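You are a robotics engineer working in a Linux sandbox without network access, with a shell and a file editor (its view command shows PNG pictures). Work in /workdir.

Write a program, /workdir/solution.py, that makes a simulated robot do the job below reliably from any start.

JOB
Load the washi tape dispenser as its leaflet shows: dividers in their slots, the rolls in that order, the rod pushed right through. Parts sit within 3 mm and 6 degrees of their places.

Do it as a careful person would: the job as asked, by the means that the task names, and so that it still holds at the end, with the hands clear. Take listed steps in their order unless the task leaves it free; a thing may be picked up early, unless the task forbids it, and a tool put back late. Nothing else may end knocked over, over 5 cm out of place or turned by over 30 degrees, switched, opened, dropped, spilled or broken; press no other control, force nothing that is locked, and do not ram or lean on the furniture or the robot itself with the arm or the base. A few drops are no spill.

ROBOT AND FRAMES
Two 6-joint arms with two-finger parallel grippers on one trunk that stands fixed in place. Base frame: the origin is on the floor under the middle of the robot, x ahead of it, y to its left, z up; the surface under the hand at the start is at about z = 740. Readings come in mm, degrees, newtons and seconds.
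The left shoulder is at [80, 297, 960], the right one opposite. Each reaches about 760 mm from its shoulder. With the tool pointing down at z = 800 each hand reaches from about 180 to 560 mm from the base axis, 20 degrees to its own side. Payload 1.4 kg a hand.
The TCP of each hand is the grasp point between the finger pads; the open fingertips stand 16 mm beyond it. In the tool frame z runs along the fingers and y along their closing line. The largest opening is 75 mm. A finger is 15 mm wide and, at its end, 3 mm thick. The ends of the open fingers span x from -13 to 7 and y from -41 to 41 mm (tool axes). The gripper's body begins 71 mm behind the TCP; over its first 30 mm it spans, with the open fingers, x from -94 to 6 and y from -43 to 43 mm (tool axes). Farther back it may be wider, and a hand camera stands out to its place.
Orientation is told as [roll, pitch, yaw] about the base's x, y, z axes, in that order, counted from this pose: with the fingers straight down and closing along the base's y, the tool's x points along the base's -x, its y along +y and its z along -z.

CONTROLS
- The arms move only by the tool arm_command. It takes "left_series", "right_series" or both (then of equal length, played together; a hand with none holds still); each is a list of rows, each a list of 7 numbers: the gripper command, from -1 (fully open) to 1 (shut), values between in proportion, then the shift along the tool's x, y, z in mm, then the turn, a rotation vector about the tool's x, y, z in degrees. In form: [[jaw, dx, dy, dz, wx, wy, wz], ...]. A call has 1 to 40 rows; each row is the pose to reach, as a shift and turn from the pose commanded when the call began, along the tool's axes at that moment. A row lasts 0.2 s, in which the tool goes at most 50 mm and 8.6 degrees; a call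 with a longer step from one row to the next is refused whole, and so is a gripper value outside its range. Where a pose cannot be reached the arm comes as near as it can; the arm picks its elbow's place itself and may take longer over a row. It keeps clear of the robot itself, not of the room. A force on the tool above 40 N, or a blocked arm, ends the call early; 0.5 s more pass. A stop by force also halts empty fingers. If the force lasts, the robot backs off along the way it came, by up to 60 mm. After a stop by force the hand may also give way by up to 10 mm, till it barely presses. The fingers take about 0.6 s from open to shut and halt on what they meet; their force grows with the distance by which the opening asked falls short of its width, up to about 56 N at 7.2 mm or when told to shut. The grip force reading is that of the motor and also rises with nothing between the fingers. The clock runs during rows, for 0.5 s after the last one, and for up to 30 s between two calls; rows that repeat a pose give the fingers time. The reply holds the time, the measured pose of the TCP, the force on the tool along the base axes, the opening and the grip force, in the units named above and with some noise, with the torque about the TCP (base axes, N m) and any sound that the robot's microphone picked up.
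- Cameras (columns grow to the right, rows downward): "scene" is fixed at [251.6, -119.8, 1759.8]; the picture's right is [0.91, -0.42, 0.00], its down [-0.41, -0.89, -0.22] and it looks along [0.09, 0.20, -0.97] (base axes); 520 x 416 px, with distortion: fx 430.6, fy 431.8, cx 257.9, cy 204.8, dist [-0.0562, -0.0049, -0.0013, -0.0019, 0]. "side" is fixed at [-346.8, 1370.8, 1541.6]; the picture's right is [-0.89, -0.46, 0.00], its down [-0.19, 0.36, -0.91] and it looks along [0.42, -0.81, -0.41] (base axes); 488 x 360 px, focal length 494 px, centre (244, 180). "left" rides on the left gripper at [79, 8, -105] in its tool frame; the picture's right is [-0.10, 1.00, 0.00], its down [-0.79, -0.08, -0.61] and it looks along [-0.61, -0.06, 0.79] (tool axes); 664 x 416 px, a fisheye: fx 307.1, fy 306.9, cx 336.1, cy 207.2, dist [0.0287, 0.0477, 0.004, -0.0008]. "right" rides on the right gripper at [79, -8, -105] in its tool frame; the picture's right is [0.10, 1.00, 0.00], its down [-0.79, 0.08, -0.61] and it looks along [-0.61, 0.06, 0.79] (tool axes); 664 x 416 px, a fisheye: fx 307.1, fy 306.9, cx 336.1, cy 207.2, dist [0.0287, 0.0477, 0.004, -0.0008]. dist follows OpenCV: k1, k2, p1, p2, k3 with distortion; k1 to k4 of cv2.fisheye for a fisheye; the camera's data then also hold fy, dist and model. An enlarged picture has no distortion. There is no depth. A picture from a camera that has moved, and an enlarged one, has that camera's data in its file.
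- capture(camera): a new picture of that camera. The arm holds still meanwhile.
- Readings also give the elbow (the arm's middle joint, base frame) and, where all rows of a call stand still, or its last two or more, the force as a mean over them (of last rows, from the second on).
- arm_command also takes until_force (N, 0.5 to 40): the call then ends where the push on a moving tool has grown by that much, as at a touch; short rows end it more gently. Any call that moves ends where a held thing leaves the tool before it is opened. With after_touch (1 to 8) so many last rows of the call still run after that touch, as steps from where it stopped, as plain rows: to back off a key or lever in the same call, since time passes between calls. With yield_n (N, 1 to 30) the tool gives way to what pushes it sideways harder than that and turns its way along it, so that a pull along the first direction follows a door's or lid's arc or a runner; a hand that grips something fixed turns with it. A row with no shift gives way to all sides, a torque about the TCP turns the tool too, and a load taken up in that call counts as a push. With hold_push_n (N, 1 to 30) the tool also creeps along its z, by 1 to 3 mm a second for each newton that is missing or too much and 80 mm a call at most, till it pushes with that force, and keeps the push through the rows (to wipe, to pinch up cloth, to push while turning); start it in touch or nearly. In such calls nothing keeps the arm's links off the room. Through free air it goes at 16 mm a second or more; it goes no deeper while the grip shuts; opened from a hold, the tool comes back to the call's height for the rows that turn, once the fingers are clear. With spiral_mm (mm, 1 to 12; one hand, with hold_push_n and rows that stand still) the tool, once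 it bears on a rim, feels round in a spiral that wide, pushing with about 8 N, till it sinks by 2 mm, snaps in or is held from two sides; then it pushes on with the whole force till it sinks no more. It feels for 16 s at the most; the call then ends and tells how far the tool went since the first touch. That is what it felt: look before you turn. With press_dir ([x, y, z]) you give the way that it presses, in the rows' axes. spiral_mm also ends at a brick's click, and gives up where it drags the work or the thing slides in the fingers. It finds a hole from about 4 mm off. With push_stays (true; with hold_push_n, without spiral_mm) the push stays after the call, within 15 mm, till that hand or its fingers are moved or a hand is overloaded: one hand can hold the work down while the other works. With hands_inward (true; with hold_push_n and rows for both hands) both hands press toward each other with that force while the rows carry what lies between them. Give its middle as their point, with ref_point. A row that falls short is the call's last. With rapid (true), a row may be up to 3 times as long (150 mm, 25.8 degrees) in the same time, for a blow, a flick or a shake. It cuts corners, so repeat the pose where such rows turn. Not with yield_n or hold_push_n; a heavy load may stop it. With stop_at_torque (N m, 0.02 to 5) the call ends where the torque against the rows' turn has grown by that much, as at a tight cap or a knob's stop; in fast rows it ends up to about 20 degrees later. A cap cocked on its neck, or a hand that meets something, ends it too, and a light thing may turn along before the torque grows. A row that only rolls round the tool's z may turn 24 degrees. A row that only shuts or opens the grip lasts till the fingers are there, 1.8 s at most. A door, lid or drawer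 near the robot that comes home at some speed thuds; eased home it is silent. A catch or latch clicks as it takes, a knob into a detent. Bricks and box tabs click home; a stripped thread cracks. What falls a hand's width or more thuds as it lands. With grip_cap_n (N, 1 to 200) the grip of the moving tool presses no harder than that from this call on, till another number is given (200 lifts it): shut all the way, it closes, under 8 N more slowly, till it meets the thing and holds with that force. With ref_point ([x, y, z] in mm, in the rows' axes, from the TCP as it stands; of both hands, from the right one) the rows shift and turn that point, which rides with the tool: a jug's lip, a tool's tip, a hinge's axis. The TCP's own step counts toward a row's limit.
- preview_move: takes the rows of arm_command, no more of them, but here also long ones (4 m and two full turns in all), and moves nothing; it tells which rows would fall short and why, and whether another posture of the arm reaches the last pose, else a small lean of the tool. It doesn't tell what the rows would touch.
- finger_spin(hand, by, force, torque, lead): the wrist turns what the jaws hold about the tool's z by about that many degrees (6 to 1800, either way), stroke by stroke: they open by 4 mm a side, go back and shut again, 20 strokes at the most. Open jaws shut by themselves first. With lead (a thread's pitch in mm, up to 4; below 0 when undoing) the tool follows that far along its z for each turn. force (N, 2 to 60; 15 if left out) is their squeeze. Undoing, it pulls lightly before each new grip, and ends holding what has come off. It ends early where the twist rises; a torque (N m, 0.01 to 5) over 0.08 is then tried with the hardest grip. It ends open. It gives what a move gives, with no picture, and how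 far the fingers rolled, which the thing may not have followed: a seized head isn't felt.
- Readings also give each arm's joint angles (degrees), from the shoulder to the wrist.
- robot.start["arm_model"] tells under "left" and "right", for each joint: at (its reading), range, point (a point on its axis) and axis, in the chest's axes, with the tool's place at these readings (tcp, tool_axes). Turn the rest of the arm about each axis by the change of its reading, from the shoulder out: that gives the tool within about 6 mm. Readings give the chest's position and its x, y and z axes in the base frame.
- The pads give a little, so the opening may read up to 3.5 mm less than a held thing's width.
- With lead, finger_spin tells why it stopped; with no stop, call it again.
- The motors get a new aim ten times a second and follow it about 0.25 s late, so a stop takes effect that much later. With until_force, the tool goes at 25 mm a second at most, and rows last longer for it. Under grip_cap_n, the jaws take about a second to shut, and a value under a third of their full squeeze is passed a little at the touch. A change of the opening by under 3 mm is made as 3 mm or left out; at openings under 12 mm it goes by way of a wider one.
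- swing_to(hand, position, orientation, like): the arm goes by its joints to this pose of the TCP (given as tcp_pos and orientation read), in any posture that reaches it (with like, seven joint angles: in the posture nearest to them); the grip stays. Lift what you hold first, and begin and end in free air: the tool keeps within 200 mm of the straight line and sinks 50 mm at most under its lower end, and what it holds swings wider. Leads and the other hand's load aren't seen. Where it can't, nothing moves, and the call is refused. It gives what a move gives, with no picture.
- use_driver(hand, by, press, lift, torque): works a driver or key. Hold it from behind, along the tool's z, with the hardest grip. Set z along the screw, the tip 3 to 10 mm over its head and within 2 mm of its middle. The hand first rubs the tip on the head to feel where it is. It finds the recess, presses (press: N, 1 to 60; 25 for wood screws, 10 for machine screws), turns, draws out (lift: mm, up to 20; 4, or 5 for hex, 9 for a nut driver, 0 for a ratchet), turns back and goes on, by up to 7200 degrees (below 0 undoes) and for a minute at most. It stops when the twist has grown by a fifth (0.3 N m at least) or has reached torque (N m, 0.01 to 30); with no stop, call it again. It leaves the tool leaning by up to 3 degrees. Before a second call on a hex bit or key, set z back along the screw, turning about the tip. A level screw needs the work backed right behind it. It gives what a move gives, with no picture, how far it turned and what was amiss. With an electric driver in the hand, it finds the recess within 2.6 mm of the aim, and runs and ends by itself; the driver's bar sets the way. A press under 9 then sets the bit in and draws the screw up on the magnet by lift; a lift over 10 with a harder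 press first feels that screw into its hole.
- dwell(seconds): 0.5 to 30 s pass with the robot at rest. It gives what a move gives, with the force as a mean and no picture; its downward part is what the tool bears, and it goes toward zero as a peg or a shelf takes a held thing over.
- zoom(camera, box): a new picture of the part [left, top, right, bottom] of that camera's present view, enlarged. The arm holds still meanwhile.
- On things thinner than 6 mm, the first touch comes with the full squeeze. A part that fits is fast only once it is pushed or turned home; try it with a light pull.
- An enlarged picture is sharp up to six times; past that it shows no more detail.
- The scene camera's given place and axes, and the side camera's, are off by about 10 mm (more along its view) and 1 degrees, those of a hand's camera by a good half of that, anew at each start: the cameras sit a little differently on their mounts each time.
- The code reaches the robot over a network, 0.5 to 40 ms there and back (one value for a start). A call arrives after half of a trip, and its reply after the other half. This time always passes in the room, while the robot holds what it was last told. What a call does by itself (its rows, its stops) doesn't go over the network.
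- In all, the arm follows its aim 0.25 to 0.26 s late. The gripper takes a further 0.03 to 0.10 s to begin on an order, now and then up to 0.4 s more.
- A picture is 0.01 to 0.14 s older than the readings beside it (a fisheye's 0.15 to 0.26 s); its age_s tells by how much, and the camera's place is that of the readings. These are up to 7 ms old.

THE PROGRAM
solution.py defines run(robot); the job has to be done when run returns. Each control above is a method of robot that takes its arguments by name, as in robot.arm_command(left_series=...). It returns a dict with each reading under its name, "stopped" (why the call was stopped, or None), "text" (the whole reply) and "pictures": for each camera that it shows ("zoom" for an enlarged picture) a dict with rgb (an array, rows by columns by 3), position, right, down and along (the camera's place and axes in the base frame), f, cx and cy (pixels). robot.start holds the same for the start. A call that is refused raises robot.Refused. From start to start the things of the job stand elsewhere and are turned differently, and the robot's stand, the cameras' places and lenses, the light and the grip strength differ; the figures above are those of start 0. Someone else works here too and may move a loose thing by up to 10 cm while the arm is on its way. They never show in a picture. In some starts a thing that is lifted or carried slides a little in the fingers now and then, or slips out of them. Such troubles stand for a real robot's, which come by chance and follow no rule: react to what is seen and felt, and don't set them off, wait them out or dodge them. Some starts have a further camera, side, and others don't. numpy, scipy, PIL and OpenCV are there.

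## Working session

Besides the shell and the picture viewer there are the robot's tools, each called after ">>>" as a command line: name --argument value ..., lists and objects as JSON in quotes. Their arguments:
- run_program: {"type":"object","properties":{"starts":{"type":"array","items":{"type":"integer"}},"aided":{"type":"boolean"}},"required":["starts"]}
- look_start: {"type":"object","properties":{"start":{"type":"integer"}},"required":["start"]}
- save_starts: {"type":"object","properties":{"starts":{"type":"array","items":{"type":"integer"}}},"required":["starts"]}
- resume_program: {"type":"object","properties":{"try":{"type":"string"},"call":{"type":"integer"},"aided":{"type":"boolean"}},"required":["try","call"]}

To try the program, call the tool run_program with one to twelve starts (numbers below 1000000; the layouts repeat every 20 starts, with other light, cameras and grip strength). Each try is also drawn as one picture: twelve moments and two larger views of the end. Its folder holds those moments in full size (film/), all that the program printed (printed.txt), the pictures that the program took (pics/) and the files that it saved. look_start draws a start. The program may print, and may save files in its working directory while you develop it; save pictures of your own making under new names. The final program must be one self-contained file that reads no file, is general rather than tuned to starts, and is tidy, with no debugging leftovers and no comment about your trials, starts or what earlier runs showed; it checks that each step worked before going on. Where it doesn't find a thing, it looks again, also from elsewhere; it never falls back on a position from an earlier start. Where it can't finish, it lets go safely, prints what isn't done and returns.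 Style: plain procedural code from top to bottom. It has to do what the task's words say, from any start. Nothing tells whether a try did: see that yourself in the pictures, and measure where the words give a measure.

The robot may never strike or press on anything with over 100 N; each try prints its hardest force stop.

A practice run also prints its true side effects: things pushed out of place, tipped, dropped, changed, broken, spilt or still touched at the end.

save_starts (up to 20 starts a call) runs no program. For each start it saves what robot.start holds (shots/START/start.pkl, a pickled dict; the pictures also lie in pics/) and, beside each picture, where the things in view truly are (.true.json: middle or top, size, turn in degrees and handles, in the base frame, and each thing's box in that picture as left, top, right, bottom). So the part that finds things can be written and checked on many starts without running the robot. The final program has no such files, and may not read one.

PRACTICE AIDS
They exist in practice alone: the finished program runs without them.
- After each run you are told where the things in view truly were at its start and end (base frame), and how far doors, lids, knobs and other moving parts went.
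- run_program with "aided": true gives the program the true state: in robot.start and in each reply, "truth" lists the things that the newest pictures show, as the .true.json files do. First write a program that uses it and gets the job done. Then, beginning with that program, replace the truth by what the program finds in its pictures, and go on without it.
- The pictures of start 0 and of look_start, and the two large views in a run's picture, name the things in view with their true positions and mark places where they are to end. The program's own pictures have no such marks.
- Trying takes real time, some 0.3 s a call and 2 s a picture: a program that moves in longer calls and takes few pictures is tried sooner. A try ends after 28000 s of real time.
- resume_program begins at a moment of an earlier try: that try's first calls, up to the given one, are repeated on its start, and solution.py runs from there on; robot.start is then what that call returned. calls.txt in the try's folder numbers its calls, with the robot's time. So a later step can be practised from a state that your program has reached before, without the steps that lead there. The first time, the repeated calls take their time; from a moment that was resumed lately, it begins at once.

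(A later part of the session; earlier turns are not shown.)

```bash
cd /workdir && cat src/30_arm.py src/40_survey.py
```

```text
# ---------------------------------------------------------------- the arms

JOINTS = [0, 1, 3, 4, 5, 6]
WRIST = (0, 0, -166)
# Likely sizes of an arm's offsets: one in each joint, then a shift and a turn that are the same everywhere.
OFFSET_SPREAD = (1.2, 1.2, 1.2, 3, 3, 3, 7, 7, 4, 0.7, 0.7, 0.7)


def new_rig(robot):
    """All that the program knows while it runs."""
    rig = {"robot": robot, "readings": dict(robot.start), "arms": robot.start["arm_model"],
           "dispenser": frame(), "seated": [], "braced": False}
    for hand in HANDS:
        lens = robot.start["pictures"][hand]
        rig[hand] = {"lens": lens, "mount": inv(read_pose(rig, hand)) @ camera_pose(lens), "calibrated": False,
                     "gains": white_balance(lens["rgb"]), "jaw": -1.0, "offsets": np.zeros(12), "held": None}
    return rig


def call(rig, control, **arguments):
    try:
        reply = getattr(rig["robot"], control)(**arguments)
    except rig["robot"].Refused as refusal:
        raise Trouble(f"the robot refused a call ({refusal})")
    rig["readings"].update(reply)
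    return reply


def reading(rig, hand, name):
    return np.array(rig["readings"][hand + "_" + name], float)


def read_pose(rig, hand):
    axes = Rotation.from_euler("xyz", reading(rig, hand, "orientation"), degrees=True).as_matrix()
    return frame(reading(rig, hand, "tcp_pos"), axes @ TOOL_DOWN)


def joint_angles(rig, hand):
    return reading(rig, hand, "joint angles")[JOINTS]


def kinematics(rig, hand, angles):
    """The tool's pose at these joint angles, and its Jacobian (per degree)."""
    model = rig["arms"][hand]
    chain, axes, points = frame(rig["readings"]["chest position"]), [], []
    for joint, angle in zip(JOINTS, angles):
        axis, point = np.array(model["axis"][joint]), np.array(model["point"][joint])
        axes.append(chain[:3, :3] @ axis)
        points.append(apply(chain, point))
        turn = rotation(axis * (angle - model["at"][joint]))
        chain = chain @ frame(point - turn @ point, turn)
    pose = chain @ frame(model["tcp"], np.array(model["tool_axes"]).T)
    return pose, np.vstack([np.radians(np.cross(axes, pose[:3, 3] - np.array(points))).T, np.transpose(axes)])


def offset_effects(rig, hand, angles):
    return np.c_[kinematics(rig, hand, angles)[1], np.eye(6)] * OFFSET_SPREAD


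def arm_error(rig, hand, angles):
    """The shift and turn from the tool's reading to its true pose at these joint angles."""
    return offset_effects(rig, hand, angles) @ rig[hand]["offsets"]


def tool_pose(rig, hand):
    """Where the tool truly is: the reading, corrected by what the camera last saw."""
    return displaced(read_pose(rig, hand), arm_error(rig, hand, joint_angles(rig, hand)))


def correct(rig, hand, pose):
    """Take the tool to be at this pose, by the smallest offsets that explain its reading."""
    effects = offset_effects(rig, hand, joint_angles(rig, hand))
    rig[hand]["offsets"] = np.linalg.pinv(effects) @ gap(pose, read_pose(rig, hand))


def posture(rig, hand, goal):
    """The joint angles that bring the tool nearest to a pose, and by how much they miss it."""
    angles, scale = joint_angles(rig, hand), np.array([1, 1, 1, 3, 3, 3])
    bias = gap(read_pose(rig, hand), kinematics(rig, hand, angles)[0])
    for _ in range(30):
        pose, jacobian = kinematics(rig, hand, angles)
        miss = gap(goal, displaced(pose, bias + arm_error(rig, hand, angles))) * scale
        if norm(miss) < 0.5:
            break
        jacobian = jacobian * scale[:, None]
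        change = np.linalg.solve(jacobian.T @ jacobian + 0.02 * np.eye(6), jacobian.T @ miss)
        angles = angles + change * min(1, 25 / np.abs(change).max())
    return angles, norm(miss)


def leeway(rig, hand, goal):
    """Degrees that the tightest joint has left at this pose; below 0 where it can't be reached."""
    angles, miss = posture(rig, hand, goal)
    low, high = np.array(rig["arms"][hand]["range"])[JOINTS].T
    return min((angles - low).min(), (high - angles).min(), (angles[2] - 20) / 2) if miss < 0.5 else -10 - miss


def play(rig, hand, changes, **options):
    """Run rows given as shifts and turns along the base axes."""
    axes = read_pose(rig, hand)[:3, :3]
    rows = [[rig[hand]["jaw"], *map(float, np.r_[change[:3] @ axes, change[3:] @ axes])] for change in changes]
    reply = call(rig, "arm_command", **{hand + "_series": rows}, **options)
    log("NOTE", hand, reply["stopped"], rig["readings"]["time_s"]) if reply["stopped"] else 0  #dev
    log("NOTE short", hand, rig["readings"]["time_s"], reply["text"][max(0, reply["text"].find("out of reach") - 40):][:170].replace("\n", " ")) if "out of reach" in reply["text"] else 0  #dev
    return reply


def move(rig, hand, goal, pace=30.0, **options):
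    """Go straight to a pose, by at most pace mm a row."""
    change = gap(displaced(goal, -arm_error(rig, hand, posture(rig, hand, goal)[0])), read_pose(rig, hand))
    count = int(min(38, max(1, np.ceil(norm(change[:3]) / pace), np.ceil(norm(change[3:]) / 7))))
    reply = play(rig, hand, [change * min(1, (i + 1) / count) for i in range(count + 1)], **options)
    if reply["stopped"] and not options:
        raise Trouble(reply["stopped"])


def lift(rig, hand, height, pace=20.0):
    move(rig, hand, shifted(tool_pose(rig, hand), (0, 0, height)), pace)


def travel(rig, hand, goal):
    """Go to a pose by way of a height that clears everything on the board."""
    here = tool_pose(rig, hand)
    height = BOARD_Z + 125
    if here[2, 3] < height - 10 and norm((goal - here)[:2, 3]) > 15:
        lift(rig, hand, height - here[2, 3])
    move(rig, hand, shifted(goal, (0, 0, max(0, height - goal[2, 3]))), 35)
    if goal[2, 3] < height:
        move(rig, hand, goal)


def set_jaws(rig, hand, width, **options):
    rig[hand]["jaw"] = float(np.clip(1 - width / 37.5, -1, 1))
    play(rig, hand, [np.zeros(6)] * 3, **options)


def press(rig, hand, changes, force):
    """Run rows given in the dispenser's axes while pressing down with a steady force."""
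    axes = rig["dispenser"][:3, :3]
    changes = [np.r_[axes @ change[:3], axes @ change[3:]] for change in changes]
    play(rig, hand, changes, hold_push_n=force, press_dir=[-float(value) for value in read_pose(rig, hand)[2, :3]])


def zigzag(change, count):
    """Rows that make a change, then its opposite, and come back."""
    phases = 2 * np.pi * np.arange(1, count + 1) / count
    return np.outer(2 / np.pi * np.arcsin(np.sin(phases)), change)


def ramp(change, count, rise):
    """Rows that make a change within the first rise of them, and keep it."""
    return np.outer(np.minimum(1, np.arange(1, count + 1) / rise), change)


# ---------------------------------------------------------------- looking with a hand

def held_pose(rig, hand):
    return tool_pose(rig, hand) @ rig[hand]["grip"]


def in_dispenser(rig, pose):
    return twist(inv(rig["dispenser"]) @ pose)


def loaded(rig, but=None):
    """The dispenser's shape, with its seated parts hiding what lies behind them."""
    parts = [part for part in rig["seated"] if part is not but]
    solids = [planes @ inv(part["place"]) for part in parts for planes in part["shape"]["solids"]]
    return dict(DISPENSER, solids=DISPENSER["solids"] + solids)


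def screens_for(rig, part=None):
    """All known things that may hide a part, or else the dispenser."""
    screens = [(hand_shape(float(reading(rig, hand, "width"))), tool_pose(rig, hand)) for hand in HANDS]
    screens += [(rig[hand]["held"]["shape"], held_pose(rig, hand)) for hand in HANDS if rig[hand]["held"]]
    return screens + ([(loaded(rig, part), rig["dispenser"])] if part else [])


def look(rig, hand, points, margin):
    """An enlarged picture from a hand's camera that holds these points."""
    pose, lens = tool_pose(rig, hand) @ rig[hand]["mount"], rig[hand]["lens"]
    size = np.array(lens["rgb"].shape[1::-1])
    pixels = np.clip(project(lens, apply(inv(pose), points)), 0, size)
    half = np.clip(np.ptp(pixels, axis=0).max() / 2 + margin, 50, size.min() / 2 - 1)
    middle = np.clip((pixels.min(0) + pixels.max(0)) / 2, half, size - half)
    box = [int(edge) for edge in (*(middle - half), *(middle + half))]
    return make_view(call(rig, "zoom", camera=hand, box=box)["pictures"]["zoom"], pose)


def calibrate_mount(rig, hand):
    """Find where the camera sits on the hand from the outline of the open fingers."""
    tool = tool_pose(rig, hand)
    fingers = dict(hand_shape(float(reading(rig, hand, "width"))), opaque=False)
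    view = look(rig, hand, apply(tool, box_corners([5], (-50, 50), (16, -30))), 20)
    trials = swings(view, tool, [0], np.arange(0.88, 1.13, 0.02))
    found, share = locate([view], fingers, tool, (8, 8, 8, 0.5, 0.5, 0.5), [], trials, 16)
    log("mount", hand, share, twist(inv(tool) @ found))  #dev
    if share > 0.55:
        rig[hand].update(mount=inv(found) @ view["pose"], calibrated=True)


def dispenser_points(pose):
    return apply(pose, box_corners((-50, 36), (-65, 65), (10, WALL_TOP)))


def fit_dispenser(view, shape, guess, screens, span):
    """The dispenser's pose in a view, within span mm of the guess, and how well it fits."""
    spread = (20, 20, 20, 6, 6, 6)
    if span <= 10:
        return locate([view], shape, guess, spread, screens, swings(view, guess, (-1.5, 0, 1.5), (0.98, 1, 1.02)), span, 2)
    trials = swings(view, guess, range(-8, 9, 2), np.arange(0.8, 1.21, 0.04))
    pose, share = locate([view], shape, guess, spread, screens, trials, span)
    for _ in range(4):
        middle, before = apply(pose, (0, 0, 30)), share
        tilts = [frame(middle) @ step(rx=rx, ry=ry) @ frame(-middle) @ pose for rx in (-4, 0, 4) for ry in (-4, 0, 4)]
        trials = [trial for tilt in tilts for trial in swings(view, tilt, [0], (0.97, 1, 1.03))]
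        pose, share = locate([view], shape, pose, spread, screens, trials, 8)
        if share < before + 0.02:
            break
    return pose, share


def watch(rig, hand, span, points=np.zeros((0, 3))):
    """A view of the dispenser and of these points, with the hand's pose and the view's corrected by it."""
    known = rig["dispenser"]
    for span in (span, 45):
        view = look(rig, hand, np.vstack([dispenser_points(known), points]), 25 if span > 10 else 5)
        found, share = fit_dispenser(view, loaded(rig), known, screens_for(rig), span)
        view["share"] = share  #dev
        view["pose"] = known @ inv(found) @ view["pose"]
        tool = view["pose"] @ inv(rig[hand]["mount"])
        error = gap(tool, read_pose(rig, hand))
        log("   watch", hand, share, gap(tool, tool_pose(rig, hand)).round(1), "err", error.round(1), "q", joint_angles(rig, hand).round()) if share < 0.5 or span > 10 or norm(found[:3, 3] - known[:3, 3]) > 3 else 0  #dev
        if share > 0.47 and norm(error[:3]) < 50 and norm(error[3:]) < 20:
            correct(rig, hand, tool)
            return view
        draw(view, [(loaded(rig), known)], "nodisp")  #dev
    raise Trouble("the dispenser is not where it was")


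def outward(hand):
    return 1 if hand == "left" else -1


def take_post(rig, hand):
    """Put a hand where its camera sees the dispenser from the side."""
    side = outward(hand)
    if not rig[hand]["held"]:
        rig[hand]["jaw"] = -1.0
    travel(rig, hand, rig["dispenser"] @ frame((-40, side * 232, 190), tool_axes(-70 * side, 10, -32 * side)))
    watch(rig, hand, 40)


# ---------------------------------------------------------------- finding things by their colours

def white_balance(rgb):
    """Gains that make the gripper's body, at the foot of a hand's picture, grey."""
    rows, columns = rgb.shape[:2]
    body = rgb[int(0.89 * rows):int(0.975 * rows), int(0.36 * columns):int(0.65 * columns)].reshape(-1, 3) + 1.0
    tint = body[body.sum(1) <= np.percentile(body.sum(1), 70)].mean(0)
    return tint.mean() / tint


def colour_masks(rgb, gains):
    balanced = cv2.GaussianBlur((rgb * gains / 255).astype(np.float32), (0, 0), 0.8)
    hue, saturation, value = cv2.split(cv2.cvtColor(balanced, cv2.COLOR_RGB2HSV))
    masks = {name: ((hue - low) % 360 < high - low) & (saturation > least) & (value > 0.08)
             for name, (low, high, least) in COLOURS.items()}
    bright = np.median(value[masks["board"]]) if masks["board"].any() else 0.5
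    masks["dark wood"] = masks["wood"] & (value < 0.8 * bright)
    masks["pale"] = ~masks["board"] & (saturation < 0.24) & (value > 0.6 * bright)
    masks["paper"] = (saturation < 0.15) & (value > 0.3)
    return masks


def blobs(mask, closing, opening):
    """The mask's patches as arrays of rows and columns, the largest first."""
    mask = cv2.morphologyEx(mask.astype(np.uint8), cv2.MORPH_CLOSE, np.ones((closing, closing)))
    count, labels, stats, _ = cv2.connectedComponentsWithStats(cv2.morphologyEx(mask, cv2.MORPH_OPEN, np.ones((opening, opening))))
    largest = 1 + np.argsort(-stats[1:, cv2.CC_STAT_AREA])[:8]
    return [np.argwhere(labels == label) for label in largest]


def hull_mask(points, size):
    outline = cv2.convexHull(np.clip(points, -5000, 5000).astype(np.int32))
    return cv2.fillConvexPoly(np.zeros(size, np.uint8), outline, 1) > 0


def map_board(rig, hand, height):
    """A new picture laid onto a level plane over the board: its points and their colour masks."""
    picture = call(rig, "capture", camera=hand)["pictures"][hand]
    xs, ys = np.meshgrid(np.arange(100, 760, 2.5), np.arange(-600, 600, 2.5), indexing="ij")
    grid = np.dstack([xs, ys, np.full_like(xs, BOARD_Z + height)])
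    local = apply(inv(tool_pose(rig, hand) @ rig[hand]["mount"]), grid)
    pixels = np.where(local[..., 2:] > 20, project(picture, local), -9).astype(np.float32)
    flat = cv2.remap(picture["rgb"], pixels, None, cv2.INTER_LINEAR)
    masks = colour_masks(flat, rig[hand]["gains"])
    pieces = blobs(masks["board"], 1, 7)
    pieces = [piece[:, ::-1] for piece in pieces if len(piece) > len(pieces[0]) / 5]
    masks["on board"] = hull_mask(np.vstack(pieces), xs.shape) if pieces else np.ones(xs.shape, bool)
    save_map(flat, masks, picture)  #dev
    return grid, masks


def square_up(rig, hands=HANDS):
    """Shift and turn the dispenser's pose till the wrists lie where their joints say."""
    read, seen = (np.array([apply(pose(rig, hand), WRIST) for hand in hands]) * (1, 1, 0) for pose in (read_pose, tool_pose))
    read_line, seen_line = read[0] - read[-1], seen[0] - seen[-1]
    yaw = np.degrees(np.arctan2(np.cross(seen_line, read_line)[2], seen_line @ read_line))
    change = frame(read.mean(0)) @ step(rz=yaw) @ frame(-seen.mean(0))
    rig["dispenser"] = change @ rig["dispenser"]
    for hand in hands:
        correct(rig, hand, change @ tool_pose(rig, hand))
    log("NOTE dispenser" if norm(twist(change)[5]) > 1.2 else "squared", twist(rig["dispenser"]).round(1), rig["left"]["offsets"].round(1), rig["right"]["offsets"].round(1))  #dev


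def pale_patches(rig, hand):
    """Middles of the largest pale patches that a hand sees on the board."""
    grid, masks = map_board(rig, hand, 25)
    middles = [grid[tuple(patch.T)].mean(0) - (0, 0, 25) for patch in blobs(masks["pale"] & masks["on board"], 5, 9)]
    return [middle for middle in middles if middle[0] < 600 and abs(middle[1]) < 300][:2]


def spot_dispenser(rig, hand):
    """Go over to the pale patches on the board and try them for the dispenser. Gives whether it was found."""
    side, lookout = outward(hand), tool_pose(rig, hand)
    for rough in pale_patches(rig, hand):
        travel(rig, hand, frame((np.clip(rough[0] - 40, 290, 480), side * max(side * rough[1] + 90, 20), 960), tool_axes()))
        for middle in pale_patches(rig, hand)[:1]:
            view = look(rig, hand, dispenser_points(frame(middle)), 40)
            for yaw in (0, 16, -16, 32, -32):
                rig["dispenser"] = frame(middle) @ step(rz=yaw) @ step(14)
                found, share = fit_dispenser(view, loaded(rig), rig["dispenser"], screens_for(rig), 50)
                log("spot", hand, rough, middle, yaw, share, twist(found))  #dev
                if share > 0.52 and abs(found[2, 3] - BOARD_Z) < 35 and norm(twist(found)[3:5]) < 12:
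                    draw(view, [(DISPENSER, found)], "spot")  #dev
                    rig["dispenser"] = step(*found[:2, 3], BOARD_Z, rz=twist(found)[5])
                    correct(rig, hand, rig["dispenser"] @ inv(found) @ tool_pose(rig, hand))
                    square_up(rig, [hand])
                    return True
    travel(rig, hand, lookout)
    return False


def sight_dispenser(rig):
    """Sight the dispenser from both sides. Gives whether it stands where it is thought to."""
    try:
        for hand in sorted(HANDS, key=lambda hand: abs(in_dispenser(rig, tool_pose(rig, hand))[1])):
            take_post(rig, hand)
    except Trouble:
        return False
    square_up(rig)
    return True


def find_dispenser(rig):
    """Look over the table from one pair of places after another."""
    for x, y, lean in ((280, 260, 0), (400, 240, 8), (330, 340, 10), (300, 240, 20)):
        for hand in HANDS:
            rig[hand]["offsets"] = np.zeros(12)
            travel(rig, hand, frame((x, outward(hand) * y, 960), tool_axes(0, lean)))
            if not rig[hand]["calibrated"]:
                calibrate_mount(rig, hand)
        if all(rig[hand]["calibrated"] for hand in HANDS):
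            if any(spot_dispenser(rig, hand) for hand in HANDS) and sight_dispenser(rig):
                return
    raise Trouble("the dispenser is not to be found")


def roll_colour(rig, hand, view, pose):
    masks = colour_masks(view["lens"]["rgb"], rig[hand]["gains"])
    inside = hull_mask(project(view["lens"], apply(inv(view["pose"]) @ pose, ROLL["corners"])), masks["pink"].shape)
    return max(ROLL_COLOURS, key=lambda colour: (masks[colour] & inside).sum())


def fit_standing(view, part, middle, screens, span):
    """The best fit of a part that stands on the board, turned any way, within span mm of a point."""
    eye, shape, slid = view["pose"][:3, 3], part["shape"], []
    for yaw in range(-part["turns"] // 2, part["turns"] // 2, part["yaw step"]):
        trial = frame(middle) @ step(rz=yaw) @ frame(-np.array(part["middle"]))
        match, pose = best_shift(view, shape, trial, screens, span)
        sight = pose[:3, 3] - eye
        slid.append((match, frame(eye + sight * (trial[2, 3] - eye[2]) / sight[2], trial[:3, :3])))
    starts = [pose for _, pose in sorted(slid, key=lambda fit: -fit[0])[:4]]
    return max((refine([view], shape, pose, pose, (8, 8, 2, 0.3, 0.01, 8), screens) for pose in starts), key=lambda fit: fit[1])


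def spot_part(rig, hand, part):
    """Try the patches of a part's colour outside the dispenser. Gives whether the part was found."""
    grid, masks = map_board(rig, hand, part["height"])
    eye = (tool_pose(rig, hand) @ rig[hand]["mount"])[:3, 3]
    rays = apply(rig["dispenser"], box_corners((-66, 38), (-68, 68), (0, 60))) - eye
    shadow = (eye + rays * (grid[0, 0, 2] - eye[2]) / rays[:, 2:] - grid[0, 0]) / 2.5
    near = cv2.dilate(masks["on board"].astype(np.uint8), np.ones((1 if part["colour"] == "wood" else 25,) * 2)) > 0
    fits = []
    for patch in blobs(masks[part["colour"]] & near & ~hull_mask(shadow[:, 1::-1], near.shape), 3, 2)[:3]:
        points = grid[tuple(patch.T)]
        middle = (points.min(0) + points.max(0)) / 2
        radius = norm(points - middle, axis=1).max()
        if 0.4 * part["radius"] < radius < part["radius"] + 70:
            span = max(12, radius - part["radius"] + 12)
            view = look(rig, hand, middle + np.array(box_corners(*[(-radius, radius)] * 2, (0,))), 15)
            pose, share = fit_standing(view, part, middle, screens_for(rig, part), span)
            log("spot", part["name"], hand, radius, share, in_dispenser(rig, pose))  #dev
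            draw(view, [(part["shape"], pose)], "spot", screens_for(rig, part))  #dev
            if share > 0.36 and (part["shape"] is not ROLL or roll_colour(rig, hand, view, pose) == part["colour"]):
                fits.append((share, pose))
    if fits:
        part["place"] = inv(rig["dispenser"]) @ max(fits, key=lambda fit: fit[0])[1]
    return bool(fits)


def find_part(rig, part):
    """Look for a loose part with one hand and then the other, from one place after another."""
    for x, y, z, lean in ((-65, 200, 205, 0), (0, 260, 205, 10), (-90, 120, 205, 0), (-60, 320, 190, 0)):
        for hand in (part["hand"], OTHER[part["hand"]]):
            take_post(rig, OTHER[hand])
            rig[hand]["jaw"] = -1.0
            lookout = rig["dispenser"] @ frame((x, outward(hand) * y, z), tool_axes(0, lean))
            travel(rig, hand, shifted(lookout, (max(0, 280 - lookout[0, 3]), 0, 0)))
            watch(rig, hand, 30)
            square_up(rig)
            if spot_part(rig, hand, part):
                return
    raise Trouble("the " + part["name"] + " is not to be found")


def cover(pixels, middle, radius):
    """The share of a disc that these pixels fill."""
    return (norm(pixels - middle, axis=1) < radius).sum() / (np.pi * radius ** 2)


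def drawn_order(masks):
    """The colours of the largest row of four drawn rolls that has a knob at one end, that end last."""
    masks, sheet = dict(masks, blue=masks["printed blue"]), cv2.blur(masks["paper"] * 1.0, (91, 91)) > 0.45
    patches = [[(len(patch), *patch.mean(0)) for patch in blobs(masks[colour] & sheet, 3, 2)] for colour in ROLL_COLOURS]
    wood, rows = np.argwhere(masks["wood"]), []
    for four in itertools.product(*patches):
        areas, points = np.array(four)[:, 0], np.array(four)[:, 1:]
        along, across = ((points - points.mean(0)) @ np.linalg.svd(points - points.mean(0))[2].T).T
        order, pitch = np.argsort(along), np.ptp(along) / 3
        if max(np.abs(np.diff(along[order]) - pitch).max(), np.abs(across).max()) > pitch / 4 or areas.min() < pitch ** 2 / 3:
            continue
        ends = points[order[[0, 3]]]
        knobs = [cover(wood, spot, 0.35 * pitch) for spot in ends + 0.42 * (ends - ends[::-1])]
        log("row", [ROLL_COLOURS[k] for k in order], areas, pitch, np.array(knobs))  #dev
        if max(knobs) > max(0.25, 3 * min(knobs)):
            rows.append((areas.sum(), [ROLL_COLOURS[k] for k in (order if knobs[1] > knobs[0] else order[::-1])]))
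    return max(rows)[1] if rows else None


def read_leaflet(rig):
    """The rolls' colours from the blind end to the knob, as the leaflet behind the board shows them."""
    for y, lean in ((-60, 45), (-160, 45), (40, 45), (-60, 35), (-260, 45), (140, 45)):
        hand = "right" if y < 0 else "left"
        take_post(rig, OTHER[hand])
        travel(rig, hand, rig["dispenser"] @ frame((-10, y, 190), tool_axes(0, lean)))
        rgb = call(rig, "capture", camera=hand)["pictures"][hand]["rgb"]
        order = drawn_order(colour_masks(rgb, rig[hand]["gains"]))
        log("NOTE order", order)  #dev
        if order:
            return order
    raise Trouble("the leaflet is not to be read")
```

```bash
cd /workdir && cat src/50_parts.py src/60_main.py; cat mk.sh lg sm dbg.py
```

```text
# ---------------------------------------------------------------- holding and steering a part

def new_divider(y):
    return {"name": "divider", "shape": DIVIDER, "hand": "right", "colour": "dark wood", "place": None,
            "seat": step(0, y, SLOT_FLOOR), "tolerance": (2.5, 2.5, 2, 5, 5, 5),
            "middle": (0, 0, 24), "height": 24, "radius": 28, "turns": 180, "yaw step": 10,
            "thickness": 4, "opening": 22, "squeeze": 45, "aim": (2.5, 1.2, 2), "sway": (1.5, 1.5, 3),
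            "play": (3, 0.7, 3, 1, 4, 1), "pivot": (0, 1, 0), "lead": (0, 0, 0)}


def new_roll(colour, y):
    return {"name": colour + " roll", "shape": ROLL, "hand": "left", "colour": colour, "place": None,
            "seat": step(0, y, 37), "tolerance": (3, 3.5, 3, 6, 90, 6),
            "middle": (0, 0, 0), "height": 23, "radius": 25, "turns": 180, "yaw step": 10,
            "thickness": 20, "opening": 38, "squeeze": 20, "aim": (2.5, 2, 1.3), "sway": (1.5, 0.01, 3),
            "play": (3, 1, 3, 1.5, 0.01, 1.5), "pivot": (0, 0, 0), "lead": (0, 0, 0)}


def new_rod():
    return {"name": "rod", "shape": ROD, "hand": "right", "colour": "wood", "place": None, "depth": None,
            "middle": (0, 52.5, 0), "height": 18, "radius": 72, "turns": 360, "yaw step": 4,
            "thickness": 24, "opening": 36, "squeeze": 45, "aim": (1.5, 2, 1.5), "sway": (1.5, 0.01, 3),
            "play": (1, 3, 3, 4, 0.01, 2), "pivot": (1, 0, 0), "lead": (0, ROD_LENGTH, 0)}


def check_hold(rig, hand):
    part = rig[hand]["held"]
    if not 0.55 * part["thickness"] < reading(rig, hand, "width") < part["thickness"] + 5:
        raise Trouble("the " + part["name"] + " is not in the fingers")


def sight_held(rig, hand, holes=()):
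    """Fit a hand and its load to both hands' pictures, the load's axis passing the holes at these y.

    Gives the load's twist in the dispenser's frame.
    """
    check_hold(rig, hand)
    part, tool, grip = rig[hand]["held"], tool_pose(rig, hand), rig[hand]["grip"]
    shape, dispenser, body = part["shape"], rig["dispenser"], loaded(rig)
    points = apply(tool @ grip, shape["corners"])
    side = watch(rig, OTHER[hand], 5, points)
    own = look(rig, hand, np.vstack([dispenser_points(dispenser), points]), 5)
    fingers = hand_shape(float(reading(rig, hand, "width")))

    def load_pose(state):
        return tool @ step(*state[:6]) @ grip @ step(*state[6:])

    def scene(state):
        moved, pose = tool @ step(*state[:6]), load_pose(state)
        view = dict(own, pose=moved @ rig[hand]["mount"])
        return [(view, body, dispenser, [(fingers, moved), (shape, pose)]),
                (view, shape, pose, [(fingers, moved), (body, dispenser)]),
                (side, shape, pose, [(fingers, moved), (body, dispenser)])]

    def ties(state):
        middles = apply(inv(load_pose(state)) @ dispenser, np.reshape([(0, y, AXIS_Z) for y in holes], (-1, 3)))
        return middles[:, ::2].ravel() / 0.06

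    def best_fit(starts, slack):
        spread = np.r_[2.5, 2.5, 2.5, 1, 1, 1, np.multiply(part["play"], slack)]
        fits = [adjust(scene, start, spread, ties) for start in starts]
        return max(fits, key=lambda fit: sum(share_of([count]) for count in fit[1]))

    def state_of(moved):
        return np.r_[twist(inv(tool) @ moved), np.zeros(6)]

    sightings = scene(np.zeros(12))
    by_own = dispenser @ inv(fit_dispenser(own, body, dispenser, sightings[0][3], 5)[0]) @ tool
    by_side = best_shift(*sightings[2], 5)[1] @ inv(grip)
    state, counts = best_fit([state_of(start) for start in (tool, by_own, by_side)], 1)
    if any(share_of([count]) < 0.42 and count[1] > 40 for count in counts[1:]):
        starts = [state]
        for start in (tool, by_own):
            view, _, guess, screens = scene(state_of(start))[1]
            trials = [guess @ step(0, 0, 0, *np.multiply(part["pivot"], turn)) for turn in range(-24, 25, 6)]
            pose, _ = locate([side, view], shape, guess, np.multiply(part["play"], 4), screens, trials, 15, 3)
            starts.append(np.r_[twist(inv(tool) @ start), twist(inv(guess) @ pose)])
        state, counts = best_fit(starts, 4)
    found = load_pose(state)  #dev
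    log("held", part["name"], side["share"], np.array([share_of([c]) for c in counts]), in_dispenser(rig, found @ frame(part["lead"])), "dT", state[:6].round(1), "dG", state[6:].round(1), "F", reading(rig, hand, "contact_force"), rig["readings"]["time_s"], _N[0] + 1)  #dev
    for k in (1, 2): draw(scene(state)[k][0], [(shape, found), (body, dispenser)], "held", scene(state)[k][3] + [(shape, found)])  #dev
    if share_of(counts[1:]) < 0.3:
        raise Trouble("the " + part["name"] + " is not to be seen in the fingers")
    correct(rig, hand, tool @ step(*state[:6]))
    rig[hand]["grip"] = grip @ step(*state[6:])
    return in_dispenser(rig, held_pose(rig, hand))


def carry(rig, hand, place, pace=20.0):
    """Bring the held part to a pose given in the dispenser's frame."""
    move(rig, hand, rig["dispenser"] @ place @ inv(rig[hand]["grip"]), pace)
    check_hold(rig, hand)


def bring(rig, hand, place):
    """Carry the held part to a pose above the dispenser, and take new bearings there."""
    carry(rig, hand, place)
    watch(rig, hand, 30)
    sight_held(rig, hand)


def steer(rig, hand, place, tolerance, tries=5):
    """Carry and look until the held part's leading point is at its place within the tolerances."""
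    lead = frame(rig[hand]["held"]["lead"])
    for _ in range(tries):
        carry(rig, hand, place, 8)
        found = sight_held(rig, hand)
        if (np.abs(twist(step(*found) @ lead) - twist(place @ lead)) < tolerance).all():
            break
    return found


def sight_loose(rig, hand, part, span):
    """Find a loose part near where it was last seen, in this hand's own reckoning. Gives its pose."""
    guess = rig["dispenser"] @ part["place"]
    view = look(rig, hand, apply(guess, part["shape"]["corners"]), 14 + 1.5 * span)
    screens = screens_for(rig, part)
    trials = swings(view, guess, (-4, 0, 4), np.arange(0.88, 1.13, 0.04)) if span > 6 else [guess]
    sway = np.multiply(part["sway"], 2 if span > 6 else 1)
    pose, share = locate([view], part["shape"], guess, (span, span, span, *sway), screens, trials, span)
    log("loose", part["name"], share, twist(inv(guess) @ pose), _N[0] + 1)  #dev
    draw(view, [(part["shape"], pose)], "loose", screens)  #dev
    if share < 0.5 or (part["shape"] is ROLL and roll_colour(rig, hand, view, pose) != part["colour"]):
        raise Trouble("the " + part["name"] + " is not where it was")
    part["place"] = inv(rig["dispenser"]) @ pose
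    return pose


def close_in(rig, hand, part, grasp):
    """Bring the open fingers round a part that was just seen, and grip it."""
    for _ in range(5):
        move(rig, hand, rig["dispenser"] @ part["place"] @ grasp, 8)
        miss = np.abs(inv(sight_loose(rig, hand, part, 5)) @ tool_pose(rig, hand) - grasp)[:3, 3]
        if (miss < part["aim"]).all():
            break
    if miss.max() > 5:
        raise Trouble("the fingers do not get round the " + part["name"])
    grip = inv(tool_pose(rig, hand)) @ rig["dispenser"] @ part["place"]
    grip[1, 3] = inv(grasp)[1, 3]
    set_jaws(rig, hand, 0, grip_cap_n=part["squeeze"])
    log("closed", reading(rig, hand, "width"), reading(rig, hand, "grip_force"), rig["readings"]["time_s"])  #dev
    rig[hand].update(held=part, grip=grip)
    check_hold(rig, hand)


def pick(rig, hand, part, grasp):
    """Come down on a part under the camera's eye, grip it and lift it clear."""
    rig[hand]["jaw"] = 1 - part["opening"] / 37.5
    travel(rig, hand, shifted(rig["dispenser"] @ part["place"] @ grasp, (0, 0, 50)))
    move(rig, hand, shifted(sight_loose(rig, hand, part, 20) @ grasp, (0, 0, 26)), 12)
    sight_loose(rig, hand, part, 5)
    close_in(rig, hand, part, grasp)
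    lift(rig, hand, 24, 8)
    check_hold(rig, hand)
    lift(rig, hand, 56)


def fetch(rig, part, grasps, places, enough):
    """Have a part in a hand, by the first grasp that leaves the joints enough room. Gives the hand."""
    for hand in HANDS:
        if rig[hand]["held"] is part:
            return hand
    if part["place"] is None:
        find_part(rig, part)
    hand = "left" if part["place"][1, 3] > 0 and part["shape"] is not ROD else "right"
    poses = [rig["dispenser"] @ place for place in [part["place"], shifted(part["place"], (0, 0, 70))] + places]
    rooms = [min(leeway(rig, hand, pose @ grasp) for pose in poses) for grasp in grasps]
    log("rooms", np.array(rooms).round())  #dev
    if max(rooms) < -3:
        raise Trouble("the " + part["name"] + " is out of reach")
    take_post(rig, OTHER[hand])
    pick(rig, hand, part, grasps[int(np.argmax(np.minimum(rooms, enough)))])
    return hand


def let_go(rig, hand, width):
    rig[hand]["held"]["place"] = inv(rig["dispenser"]) @ held_pose(rig, hand)
    rig[hand]["held"] = None
    set_jaws(rig, hand, width)


def rests(rig, hand, views, part):
    """Whether a part rests at its seat, by one view from this hand above it and one from the side."""
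    seat, screens = rig["dispenser"] @ part["seat"], screens_for(rig, part)
    fits = [refine(views, part["shape"], seat @ step(0, y, z), seat, (2, 2, 6, *part["sway"]), screens)
            for y in (0, -1.5, 1.5) for z in (0, 4, 9, 16)]
    pose, share = max(fits, key=lambda fit: fit[1])
    log("RESULT", part["name"], share, twist(inv(seat) @ pose), rig["readings"]["time_s"])  #dev
    for view in views: draw(view, [(part["shape"], pose)], "seated", screens)  #dev
    seen = share > 0.4 and (part["shape"] is not ROLL or roll_colour(rig, hand, views[0], pose) == part["colour"])
    part["place"] = inv(rig["dispenser"]) @ pose if seen else None
    return seen and (np.abs(twist(inv(seat) @ pose)) < part["tolerance"]).all()


def confirm_seat(rig, hand, part):
    """Lift the open hand off a part, and see that it has come to rest at its seat."""
    for rise in (45, 25):
        lift(rig, hand, rise, 10)
        points = apply(rig["dispenser"] @ part["seat"], part["shape"]["corners"])
        if rests(rig, hand, [watch(rig, eye, 6, points) for eye in (hand, OTHER[hand])], part):
            return rig["seated"].append(part)
    raise Trouble("the " + part["name"] + " does not sit at its place")


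def strays(rig, parts):
    """Look the dispenser over. Gives those of the parts that have left their seats."""
    take_post(rig, "right")
    rig["left"]["jaw"] = -1.0
    travel(rig, "left", rig["dispenser"] @ frame((-20, 20, 135), tool_axes(0, 15)))
    views, lost = [watch(rig, hand, 30) for hand in HANDS], []
    for part in parts:
        if not rests(rig, "left", views, part):
            rig["seated"] = [other for other in rig["seated"] if other is not part]
            lost.append(part)
    return lost


# ---------------------------------------------------------------- dividers and rolls

LEANS = (25, 30, 35, 40, 45, 15, 5)


def lower_corners(rig, hand):
    """The held divider's near and far lower corner in the dispenser's frame."""
    return apply(inv(rig["dispenser"]) @ held_pose(rig, hand), [(-28, 0, 0), (28, 0, 0)])


def feel_slot(rig, hand, corner, stride, reaches):
    """Bear lightly on a lower corner, and stride to and fro by these reaches in y until it sinks."""
    start, axes = lower_corners(rig, hand), rig["dispenser"][:3, :3]
    for reach in (0, *reaches):
        for _ in range(9):
            moved, force = lower_corners(rig, hand) - start, reading(rig, hand, "contact_force")[2]
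            log("  feel", corner, reach, start[corner] * (1, 0, 1) + moved[corner], reading(rig, hand, "contact_force"))  #dev
            if start[corner, 2] + moved[corner, 2] < SLOT_TOP - 2:
                return
            if moved[corner, 1] / reach > 1 if reach else force > 3:
                break
            keep = np.array([(-0.4 * moved[corner, 0], 0, np.clip(0.6 * (force - 4), -2, 2)), (0, 0.5 * (moved[1, 2] - moved[0, 2]), 0)])
            play(rig, hand, ramp((keep @ axes.T).ravel() + np.sign(reach) * stride, 3, 3))


def set_divider(rig, part):
    """Feel a pitched divider's far corner into the slot, then its near corner, and press it down upright."""
    y = part["seat"][1, 3]
    grasps = [frame((2, 0, 41), tool_axes(0, lean)) for lean in LEANS]
    hand = fetch(rig, part, grasps, [part["seat"], step(0, y, 76)], 18)
    bring(rig, hand, step(0, y, 76))
    steer(rig, hand, step(-3, y, 60, ry=5), (3, 2, 3, 1.5, 2, 1.5))
    forces = [3, 5, 8, 14, 22]
    for attempt in range(14):
        near, far = lower_corners(rig, hand)
        reaches = np.array([3, -3, 5, -5]) * (-1) ** attempt
        if max(near[2], far[2]) < SLOT_FLOOR + 1.2 or not forces:
            break
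        if far[2] > SLOT_TOP - 1.3:
            steer(rig, hand, step(-3, y, 30.5, ry=5), (1.6, 1.5, 1.8, 1, 1.5, 1))
            feel_slot(rig, hand, 1, np.r_[1.5 * rig["dispenser"][:3, 1], 0, 0, 0], reaches)
        elif near[2] > SLOT_TOP - 1.3:
            steer(rig, hand, step(1.2, (near[1] + far[1]) / 2, 24.7, ry=4.5), (1.5, 2, 1.3, 2, 1, 3), 3)
            feel_slot(rig, hand, 0, np.r_[0, 0, 0, 1.5 * tool_pose(rig, hand)[:3, 2]], reaches)
        else:
            upright = step(0, y, near[2]) @ inv(rig[hand]["grip"])
            change = gap(upright, inv(rig["dispenser"]) @ tool_pose(rig, hand)) * (1, 0.5, 0, 1, 1, 0.5)
            press(rig, hand, ramp(change, 16, 7) + zigzag((0, 2, 0, 0, 0, 0), 16), forces.pop(0))
        sight_held(rig, hand)
    if lower_corners(rig, hand)[:, 2].mean() > SLOT_FLOOR + 2:
        raise Trouble("the divider does not go down its slot")
    let_go(rig, hand, 15)
    confirm_seat(rig, hand, part)


def set_roll(rig, part):
    """Hold a roll by its rim, lower it between the dividers, and let it settle."""
    y = part["seat"][1, 3]
    grasps = [frame((0, 0, 12), tool_axes(0, lean)) @ step(-3, 0, -16) for lean in LEANS]
    hand = fetch(rig, part, grasps, [step(0, y, 45), step(0, y, 99)], 18)
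    bring(rig, hand, step(0, y, 99))
    steer(rig, hand, step(0, y, 84), (2, 1, 2.5, 1.2, 90, 1.2))
    carry(rig, hand, step(0, y, 70), 4)
    sight_held(rig, hand)
    tips = apply(inv(rig[hand]["grip"]), box_corners((-8.3, 6), (0,), (16,)))
    low = max(AXIS_Z + 1, WALL_TOP + 2 - tips[:, 2].min())
    steer(rig, hand, step(0, y, low + 5), (2, 2, 2.5, 2, 90, 2))
    found = steer(rig, hand, step(0, y, low), (2, 2, 1.5, 2, 90, 2), 2)
    if found[2] > low + 6 or abs(found[1] - y) > 4:
        raise Trouble("the " + part["name"] + " does not go down between the dividers")
    let_go(rig, hand, 26)
    confirm_seat(rig, hand, part)


# ---------------------------------------------------------------- the rod

def rod_at(depth, spin=0.0):
    """The rod's pose with its tip this far past the outside of the near wall."""
    return step(0, depth - WALL_Y - ROD_LENGTH, AXIS_Z, ry=spin)


def knob_grasp(lean, spin):
    return step(ry=spin) @ frame((0, -12, -5.5), tool_axes(90, 0, lean)) @ step(1, 0, -16)


def easiest_spin(rig, grasp, depths):
    """The turn about the rod's axis that leaves the joints most room at these depths."""
    upright = np.degrees(np.arctan2(grasp[0, 2], -grasp[2, 2]))
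    return max((upright + turn for turn in (0, -12, 12, -24)), key=lambda spin: min(
        20, *(leeway(rig, "right", rig["dispenser"] @ rod_at(depth, spin) @ grasp) for depth in depths)))


def brace(rig):
    """Hook the left fingertips over the far wall, clear of the roll, and lean on it so that the dispenser stays put."""
    tip = rig["dispenser"] @ frame((-19, WALL_Y - 0.4, WALL_TOP - 1), tool_axes(0, 24, -28)) @ step(-6, 0, -16)
    rig["left"]["jaw"] = 1 - 5 / 37.5
    travel(rig, "left", tip @ step(z=-45))
    watch(rig, "left", 30)
    for back in (18, 7, 7, 7, 7):
        move(rig, "left", tip @ step(z=-back), 10)
        watch(rig, "left", 5)
        if norm(twist(inv(tip) @ tool_pose(rig, "left"))[:3] + (0, 0, 7)) < 1.5:
            break
    rig["braced"] = True
    play(rig, "left", np.zeros((18, 6)), hold_push_n=25, push_stays=True)
    watch(rig, "left", 10)
    log("braced", twist(inv(tip) @ tool_pose(rig, "left")), reading(rig, "left", "contact_force"), reading(rig, "left", "width"))  #dev
    if reading(rig, "left", "contact_force")[2] < 10 or norm(gap(tip, tool_pose(rig, "left"))[:3]) > 9:
        raise Trouble("the left hand has no hold on the dispenser")


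def unbrace(rig):
    """Take the left hand off the wall; the first bit may be cut short as the fingers come free."""
    if rig["braced"]:
        rig["braced"] = False
        clear = tool_pose(rig, "left") @ step(z=-50)
        play(rig, "left", ramp(0.5 * gap(clear, tool_pose(rig, "left")), 6, 5))
        move(rig, "left", clear, 10)


def sight_tip(rig, part):
    """The depth of the rod that the right hand holds or pushes, and how far its tip lies off the holes' axis."""
    if rig["right"]["held"]:
        sight_held(rig, "right", [y for y in (-62, -PITCH) if y + 3 < (part["depth"] or 0) - WALL_Y])
    else:
        watch(rig, "right", 6)
    x, y, z = apply(inv(rig["dispenser"]) @ held_pose(rig, "right"), part["lead"])
    depth, aside = y + WALL_Y, np.array([x, z - AXIS_Z])
    if part["depth"] or (depth > 6 and norm(aside) < 2.5):
        part["depth"] = depth
    return depth, aside


def aim_rod(rig, part, spin, aside):
    """Bring the tip before the hole. Each try ends with a move along the rod, so the joints' friction acts as in the push."""
    goal, back = rig["dispenser"] @ shifted(rod_at(-1.5, spin), (aside[0], 0, aside[1])), np.r_[-9 * rig["dispenser"][:3, 1], 0, 0, 0]
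    for _ in range(8):
        change = gap(goal @ inv(rig["right"]["grip"]), tool_pose(rig, "right"))
        play(rig, "right", np.vstack([ramp(change + back, 4, 3), change + back - ramp(back, 6, 5)]))
        depth, seen = sight_tip(rig, part)
        if norm(seen - aside) < 1 and abs(depth + 1.5) < 2.5:
            break


def push_rod(rig, part, spin, goal, extra, most):
    """Push the rod to a depth and by some extra strokes, but with no more than most newtons at the mouth.

    The wrist bends under the load, so each stroke also sets the hand straight and gives way to side
    forces; where the tip is held up, the knob is wiggled. In the end the load is taken off the arm.
    """
    depth, gain, push = in_dispenser(rig, held_pose(rig, "right"))[1] + WALL_Y + ROD_LENGTH, 0.0, 0.0
    line, grip = rig["dispenser"] @ rod_at(0, spin), rig["right"]["grip"]
    axes, way, knob = (line @ inv(grip))[:3, :3], line[:3, 1], (0, -15, 0)
    wiggle = np.vstack([zigzag((0, 0, -4, 2.5, 0, 0), 12), zigzag((4, 0, 0, 0, 0, 2), 8), np.zeros(6)])
    start, sent = tool_pose(rig, "right"), np.zeros(6)
    try:
        for _ in range(50):
            straight = frame(apply(line, knob) - axes @ apply(rig["right"]["grip"], knob), axes)
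            change, force = gap(straight, tool_pose(rig, "right")), reading(rig, "right", "contact_force")
            change -= np.clip(change, -0.3, 0.3)
            if part["depth"]:
                change[:3] += 0.6 * (force - np.clip(force, -4, 4))
            change[:3] += way * (np.clip(min(2 * gain, goal - depth), 7 if push < 26 else 4, 14) - way @ change[:3])
            sent += change
            rows = ramp(change, 7, 6)
            if part["depth"] and gain < 2.5 and push > 14 and depth < goal:
                rows = np.vstack([rows, change + wiggle])
            if play(rig, "right", rows)["stopped"]:
                start = None
                raise Trouble("the push on the rod was stopped")
            reached, aside = sight_tip(rig, part)
            depth, gain, push = reached, reached - depth, -way @ reading(rig, "right", "contact_force")
            log("  push", depth, push, len(rows), "knob", in_dispenser(rig, held_pose(rig, "right") @ frame(knob) @ step(ry=-spin)), reading(rig, "right", "contact_force"), reading(rig, "left", "contact_force"))  #dev
            extra -= depth >= goal
            if extra < 0 or push > (34 if part["depth"] else most) or (not part["depth"] and norm(aside) > 3.2):
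                break
    finally:
        if start is not None:
            play(rig, "right", ramp(gap(tool_pose(rig, "right"), start) - sent, 12, 11))


def measure_rod(rig, part):
    """Look down on the knob with the empty right hand, and see how deep the rod lies."""
    rig["right"]["jaw"], part["place"] = -1.0, rod_at(part["depth"])
    travel(rig, "right", rig["dispenser"] @ frame((10, part["place"][1, 3], 115), tool_axes(0, 28)))
    watch(rig, "right", 30)
    sight_loose(rig, "right", part, 14)
    part["depth"] = part["place"][1, 3] + WALL_Y + ROD_LENGTH
    log("RESULT rod", part["depth"], twist(part["place"]), rig["readings"]["time_s"])  #dev


def start_rod(rig, part):
    """Take the rod by its knob, leaning so that the camera sees its tip, and push it half way in."""
    grasps = [knob_grasp(lean, spin) for lean in (25, 20, 15, 10) for spin in (0, 12, -12, 24)]
    fetch(rig, part, grasps, [], 7)
    spin = easiest_spin(rig, inv(rig["right"]["grip"]), (-20, 90))
    bring(rig, "right", shifted(rod_at(-22, spin), (0, 0, 50)))
    steer(rig, "right", rod_at(-12, spin), (2, 3, 2, 1.5, 90, 1.5))
    brace(rig)
    for x, z, most in ((0, 0, 16), (0, 0, 22), (0, -2, 22), (0, 2, 22), (0, 0, 30), (1.5, 0, 30), (-1.5, 0, 30)):
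        aim_rod(rig, part, spin, (x, z))
        push_rod(rig, part, spin, 70, 0, most)
        if part["depth"]:
            let_go(rig, "right", 42)
            return move(rig, "right", tool_pose(rig, "right") @ step(z=-40), 8)
        carry(rig, "right", rod_at(-8, spin), 4)
        sight_held(rig, "right")
    raise Trouble("the rod does not find its hole")


def drive_rod(rig, part):
    """Push on the knob's end with the side of the shut fingertips until the knob meets the wall."""
    thumbs = [frame((0, -20, -2), tool_axes(0, lean, 13)) @ step(1, -2.8, -16) for lean in (20, 30, 10, 40)]
    thumb = max(thumbs, key=lambda thumb: min(15, *(leeway(rig, "right", rig["dispenser"] @ rod_at(depth) @ thumb)
                                                    for depth in (part["depth"], ROD_LENGTH + 40))))
    rig["right"].update(jaw=1.0, grip=inv(thumb))
    behind = rig["dispenser"] @ rod_at(part["depth"] - 9) @ thumb
    for height in (40, 0, 0):
        move(rig, "right", shifted(behind, (0, 0, height)), 10)
        watch(rig, "right", 10)
    push_rod(rig, part, 0, ROD_LENGTH - 1, 2, 34)
    move(rig, "right", shifted(tool_pose(rig, "right"), -12 * rig["dispenser"][:3, 1]), 6)
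    lift(rig, "right", 50)


def set_rod(rig, part):
    """Start the rod and drive it home, while the left hand holds the dispenser."""
    if part["depth"] is None:
        start_rod(rig, part)
    measure_rod(rig, part)
    if part["depth"] < ROD_LENGTH - 1.5:
        if not rig["braced"]:
            brace(rig)
        drive_rod(rig, part)
    unbrace(rig)
    measure_rod(rig, part)
    if part["depth"] < ROD_LENGTH - 1.5:
        raise Trouble("the rod is not right through")


# ---------------------------------------------------------------- the job

def back_off(rig):
    """Get both hands up and away after a step has failed. A part that is still held stays in its hand."""
    for hand in HANDS[::-1]:
        part, width = rig[hand]["held"], float(reading(rig, hand, "width"))
        if part and part.get("depth"):
            let_go(rig, hand, 44)
        elif part and not 0.55 * part["thickness"] < width < part["thickness"] + 5:
            rig[hand]["held"], part["place"] = None, None
            set_jaws(rig, hand, max(width + 8, part["opening"]))
        elif part and part["shape"] is ROD:
            play(rig, hand, ramp(np.r_[-15 * rig["dispenser"][:3, 1], 0, 0, 0], 6, 5))
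        for _ in range(2):
            rise = max(5, BOARD_Z + 160 - tool_pose(rig, hand)[2, 3])
            if not play(rig, hand, ramp([0, 0, rise, 0, 0, 0], 14, 13))["stopped"]:
                break
    rig["braced"] = False


def persist(rig, work, part):
    """Set a part; after a failure, get clear, look at the table anew and try again."""
    for attempt in range(5):
        try:
            if attempt and not sight_dispenser(rig):
                find_dispenser(rig)
            return work(rig, part)
        except Trouble as trouble:
            print(f"Setting the {part['name']} failed: {trouble}.")
            log("TROUBLE", trouble, rig["readings"]["time_s"], rig["robot"].n)  #dev
            if part["place"] is not None and norm(part["place"][:2, 3]) > 70:
                part["place"] = None
            back_off(rig)
    raise Trouble("the " + part["name"] + " could not be set")


def put_down(rig, hand):
    """Lower a held part onto the free board in front of the dispenser, and let go of it there."""
    spot = rig["dispenser"] @ step(-110, outward(hand) * 150, rig[hand]["held"]["height"]) @ frame(-np.array(rig[hand]["held"]["middle"]))
    goal = spot @ inv(rig[hand]["grip"])
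    travel(rig, hand, shifted(goal, (0, 0, 30)))
    move(rig, hand, shifted(goal, (0, 0, -30)), 4, until_force=6)
    let_go(rig, hand, 50)
    lift(rig, hand, 120)


def run(robot):
    robot = Counted(robot)  #dev
    rig = new_rig(robot)
    undone = ["reading the leaflet", "the dividers", "the rolls", "the rod"]
    try:
        find_dispenser(rig)
        order = read_leaflet(rig)
        undone.pop(0)
        dividers = [new_divider(y) for y in (PITCH, 0, -PITCH)]
        for divider in dividers:
            persist(rig, set_divider, divider)
        undone.pop(0)
        checkpoint(rig, "div")  #dev
        rolls = [new_roll(colour, bay * PITCH) for colour, bay in zip(order, (1.5, 0.5, -0.5, -1.5))]
        for roll in rolls:
            persist(rig, set_roll, roll)
        for roll in strays(rig, rolls):
            log("TROUBLE stray", roll["name"])  #dev
            persist(rig, set_roll, roll)
        undone.pop(0)
        checkpoint(rig, "rolls")  #dev
        persist(rig, set_rod, new_rod())
        undone = ["the last look"]
        undone = ["the " + part["name"] for part in strays(rig, dividers + rolls)]
        if undone:
            raise Trouble("a part has left its seat")
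        print("Done: the dispenser holds its dividers, the rolls", ", ".join(order), "and the rod.")
    except Trouble as trouble:
        print(f"Stopped, as {trouble}. Not done: {', '.join(undone)}.")
    for hand in HANDS:
        try:
            if rig[hand]["held"]:
                put_down(rig, hand)
            rig[hand]["jaw"] = -1.0
            travel(rig, hand, frame((330, outward(hand) * 270, 960), tool_axes(0, 12)))
        except Trouble as trouble:
            print(f"The {hand} hand could not get clear: {trouble}.")
#!/bin/bash
cd /workdir; cat src/*.py dbg.py "$@" > solution.py; python3 -c "import solution"
#!/bin/bash
d=$(ls -d /workdir/runs/*_start$1 | tail -1); echo $d; sed 's/  */ /g; s/\[ /[/g; s/ \]/]/g' $d/log.txt
#!/bin/bash
# summary of the latest runs' logs
for s in "$@"; do d=$(ls -d /workdir/runs/*_start$s | tail -1); echo "== $d"; grep -E "^(RESULT|braced|TROUBLE|NOTE)" $d/log.txt | sed 's/  */ /g; s/\[ /[/g; s/ \]/]/g' | cut -c1-150; grep "  push" $d/log.txt | awk '{printf "%d:%d ", $2, $3} END {print ""}'; done
# ---- development only
import time as _time
_LOG=[]
def log(*a):
    s=' '.join(np.array2string(x,precision=2,suppress_small=True,max_line_width=200) if isinstance(x,np.ndarray) else (f'{x:.2f}' if isinstance(x,(float,np.floating)) else str(x)) for x in a)
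    with open('log.txt','a') as f: f.write(s+'\n')
_N=[0]
def draw(view,items,name,screens=()):
    im=view['lens']['rgb'][:,:,::-1].copy()
    for (shape,pose),col in zip(items,[(0,0,255),(0,255,0),(255,0,255),(0,255,255)]*3):
        p,w=visible_edges(view,shape,pose,[s for s in screens if s[0] is not shape])
        if len(p):
            for u,v in edge_pixels(view,pose,p,w)[0]: cv2.circle(im,(int(u*16),int(v*16)),14,col,-1,shift=4)
    _N[0]+=1; cv2.imwrite(f'o{_N[0]:03d}_{name}.jpg',im,[1,88])
def truth(robot,name):
    t=robot.start['truth']
    t=t['things'] if isinstance(t,dict) else t
    return [x for x in t if name in x['name']]
import pickle as _pickle
class Counted:
    def __init__(s,robot,n=0): s.r=robot; s.n=n; s.start=robot.start; s.Refused=robot.Refused
    def __getattr__(s,name):
        f=getattr(s.r,name)
        def g(**k):
            s.n+=1
            return f(**k)
        return g
def checkpoint(rig,name):
    d={k:v for k,v in rig.items() if k!='robot'}; d['n']=rig['robot'].n
    d['readings']={k:v for k,v in d['readings'].items() if k!='pictures'}
    _pickle.dump(d,open(f'cp_{name}.pkl','wb')); log('checkpoint',name,rig['robot'].n)
def restore(robot,path):
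    d=_pickle.load(open('/workdir/runs/'+path,'rb')); d['robot']=Counted(robot,d['n']); return d
def save_map(flat,masks,picture):
    im=flat.copy()//3
    for k,c in (('on board',(40,40,40)),('board',(0,90,110)),('pale',(255,255,255)),('wood',(200,120,0)),('dark wood',(120,60,0)),('pink',(255,0,255)),('yellow',(255,255,0)),('green',(0,255,0)),('blue',(0,0,255))): im[masks[k]&(masks['on board']|(k in ROLL_COLOURS))]=c
    _N[0]+=1; cv2.imwrite(f'o{_N[0]:03d}_map.jpg',np.vstack([flat,im])[:,:,::-1],[1,88])
```

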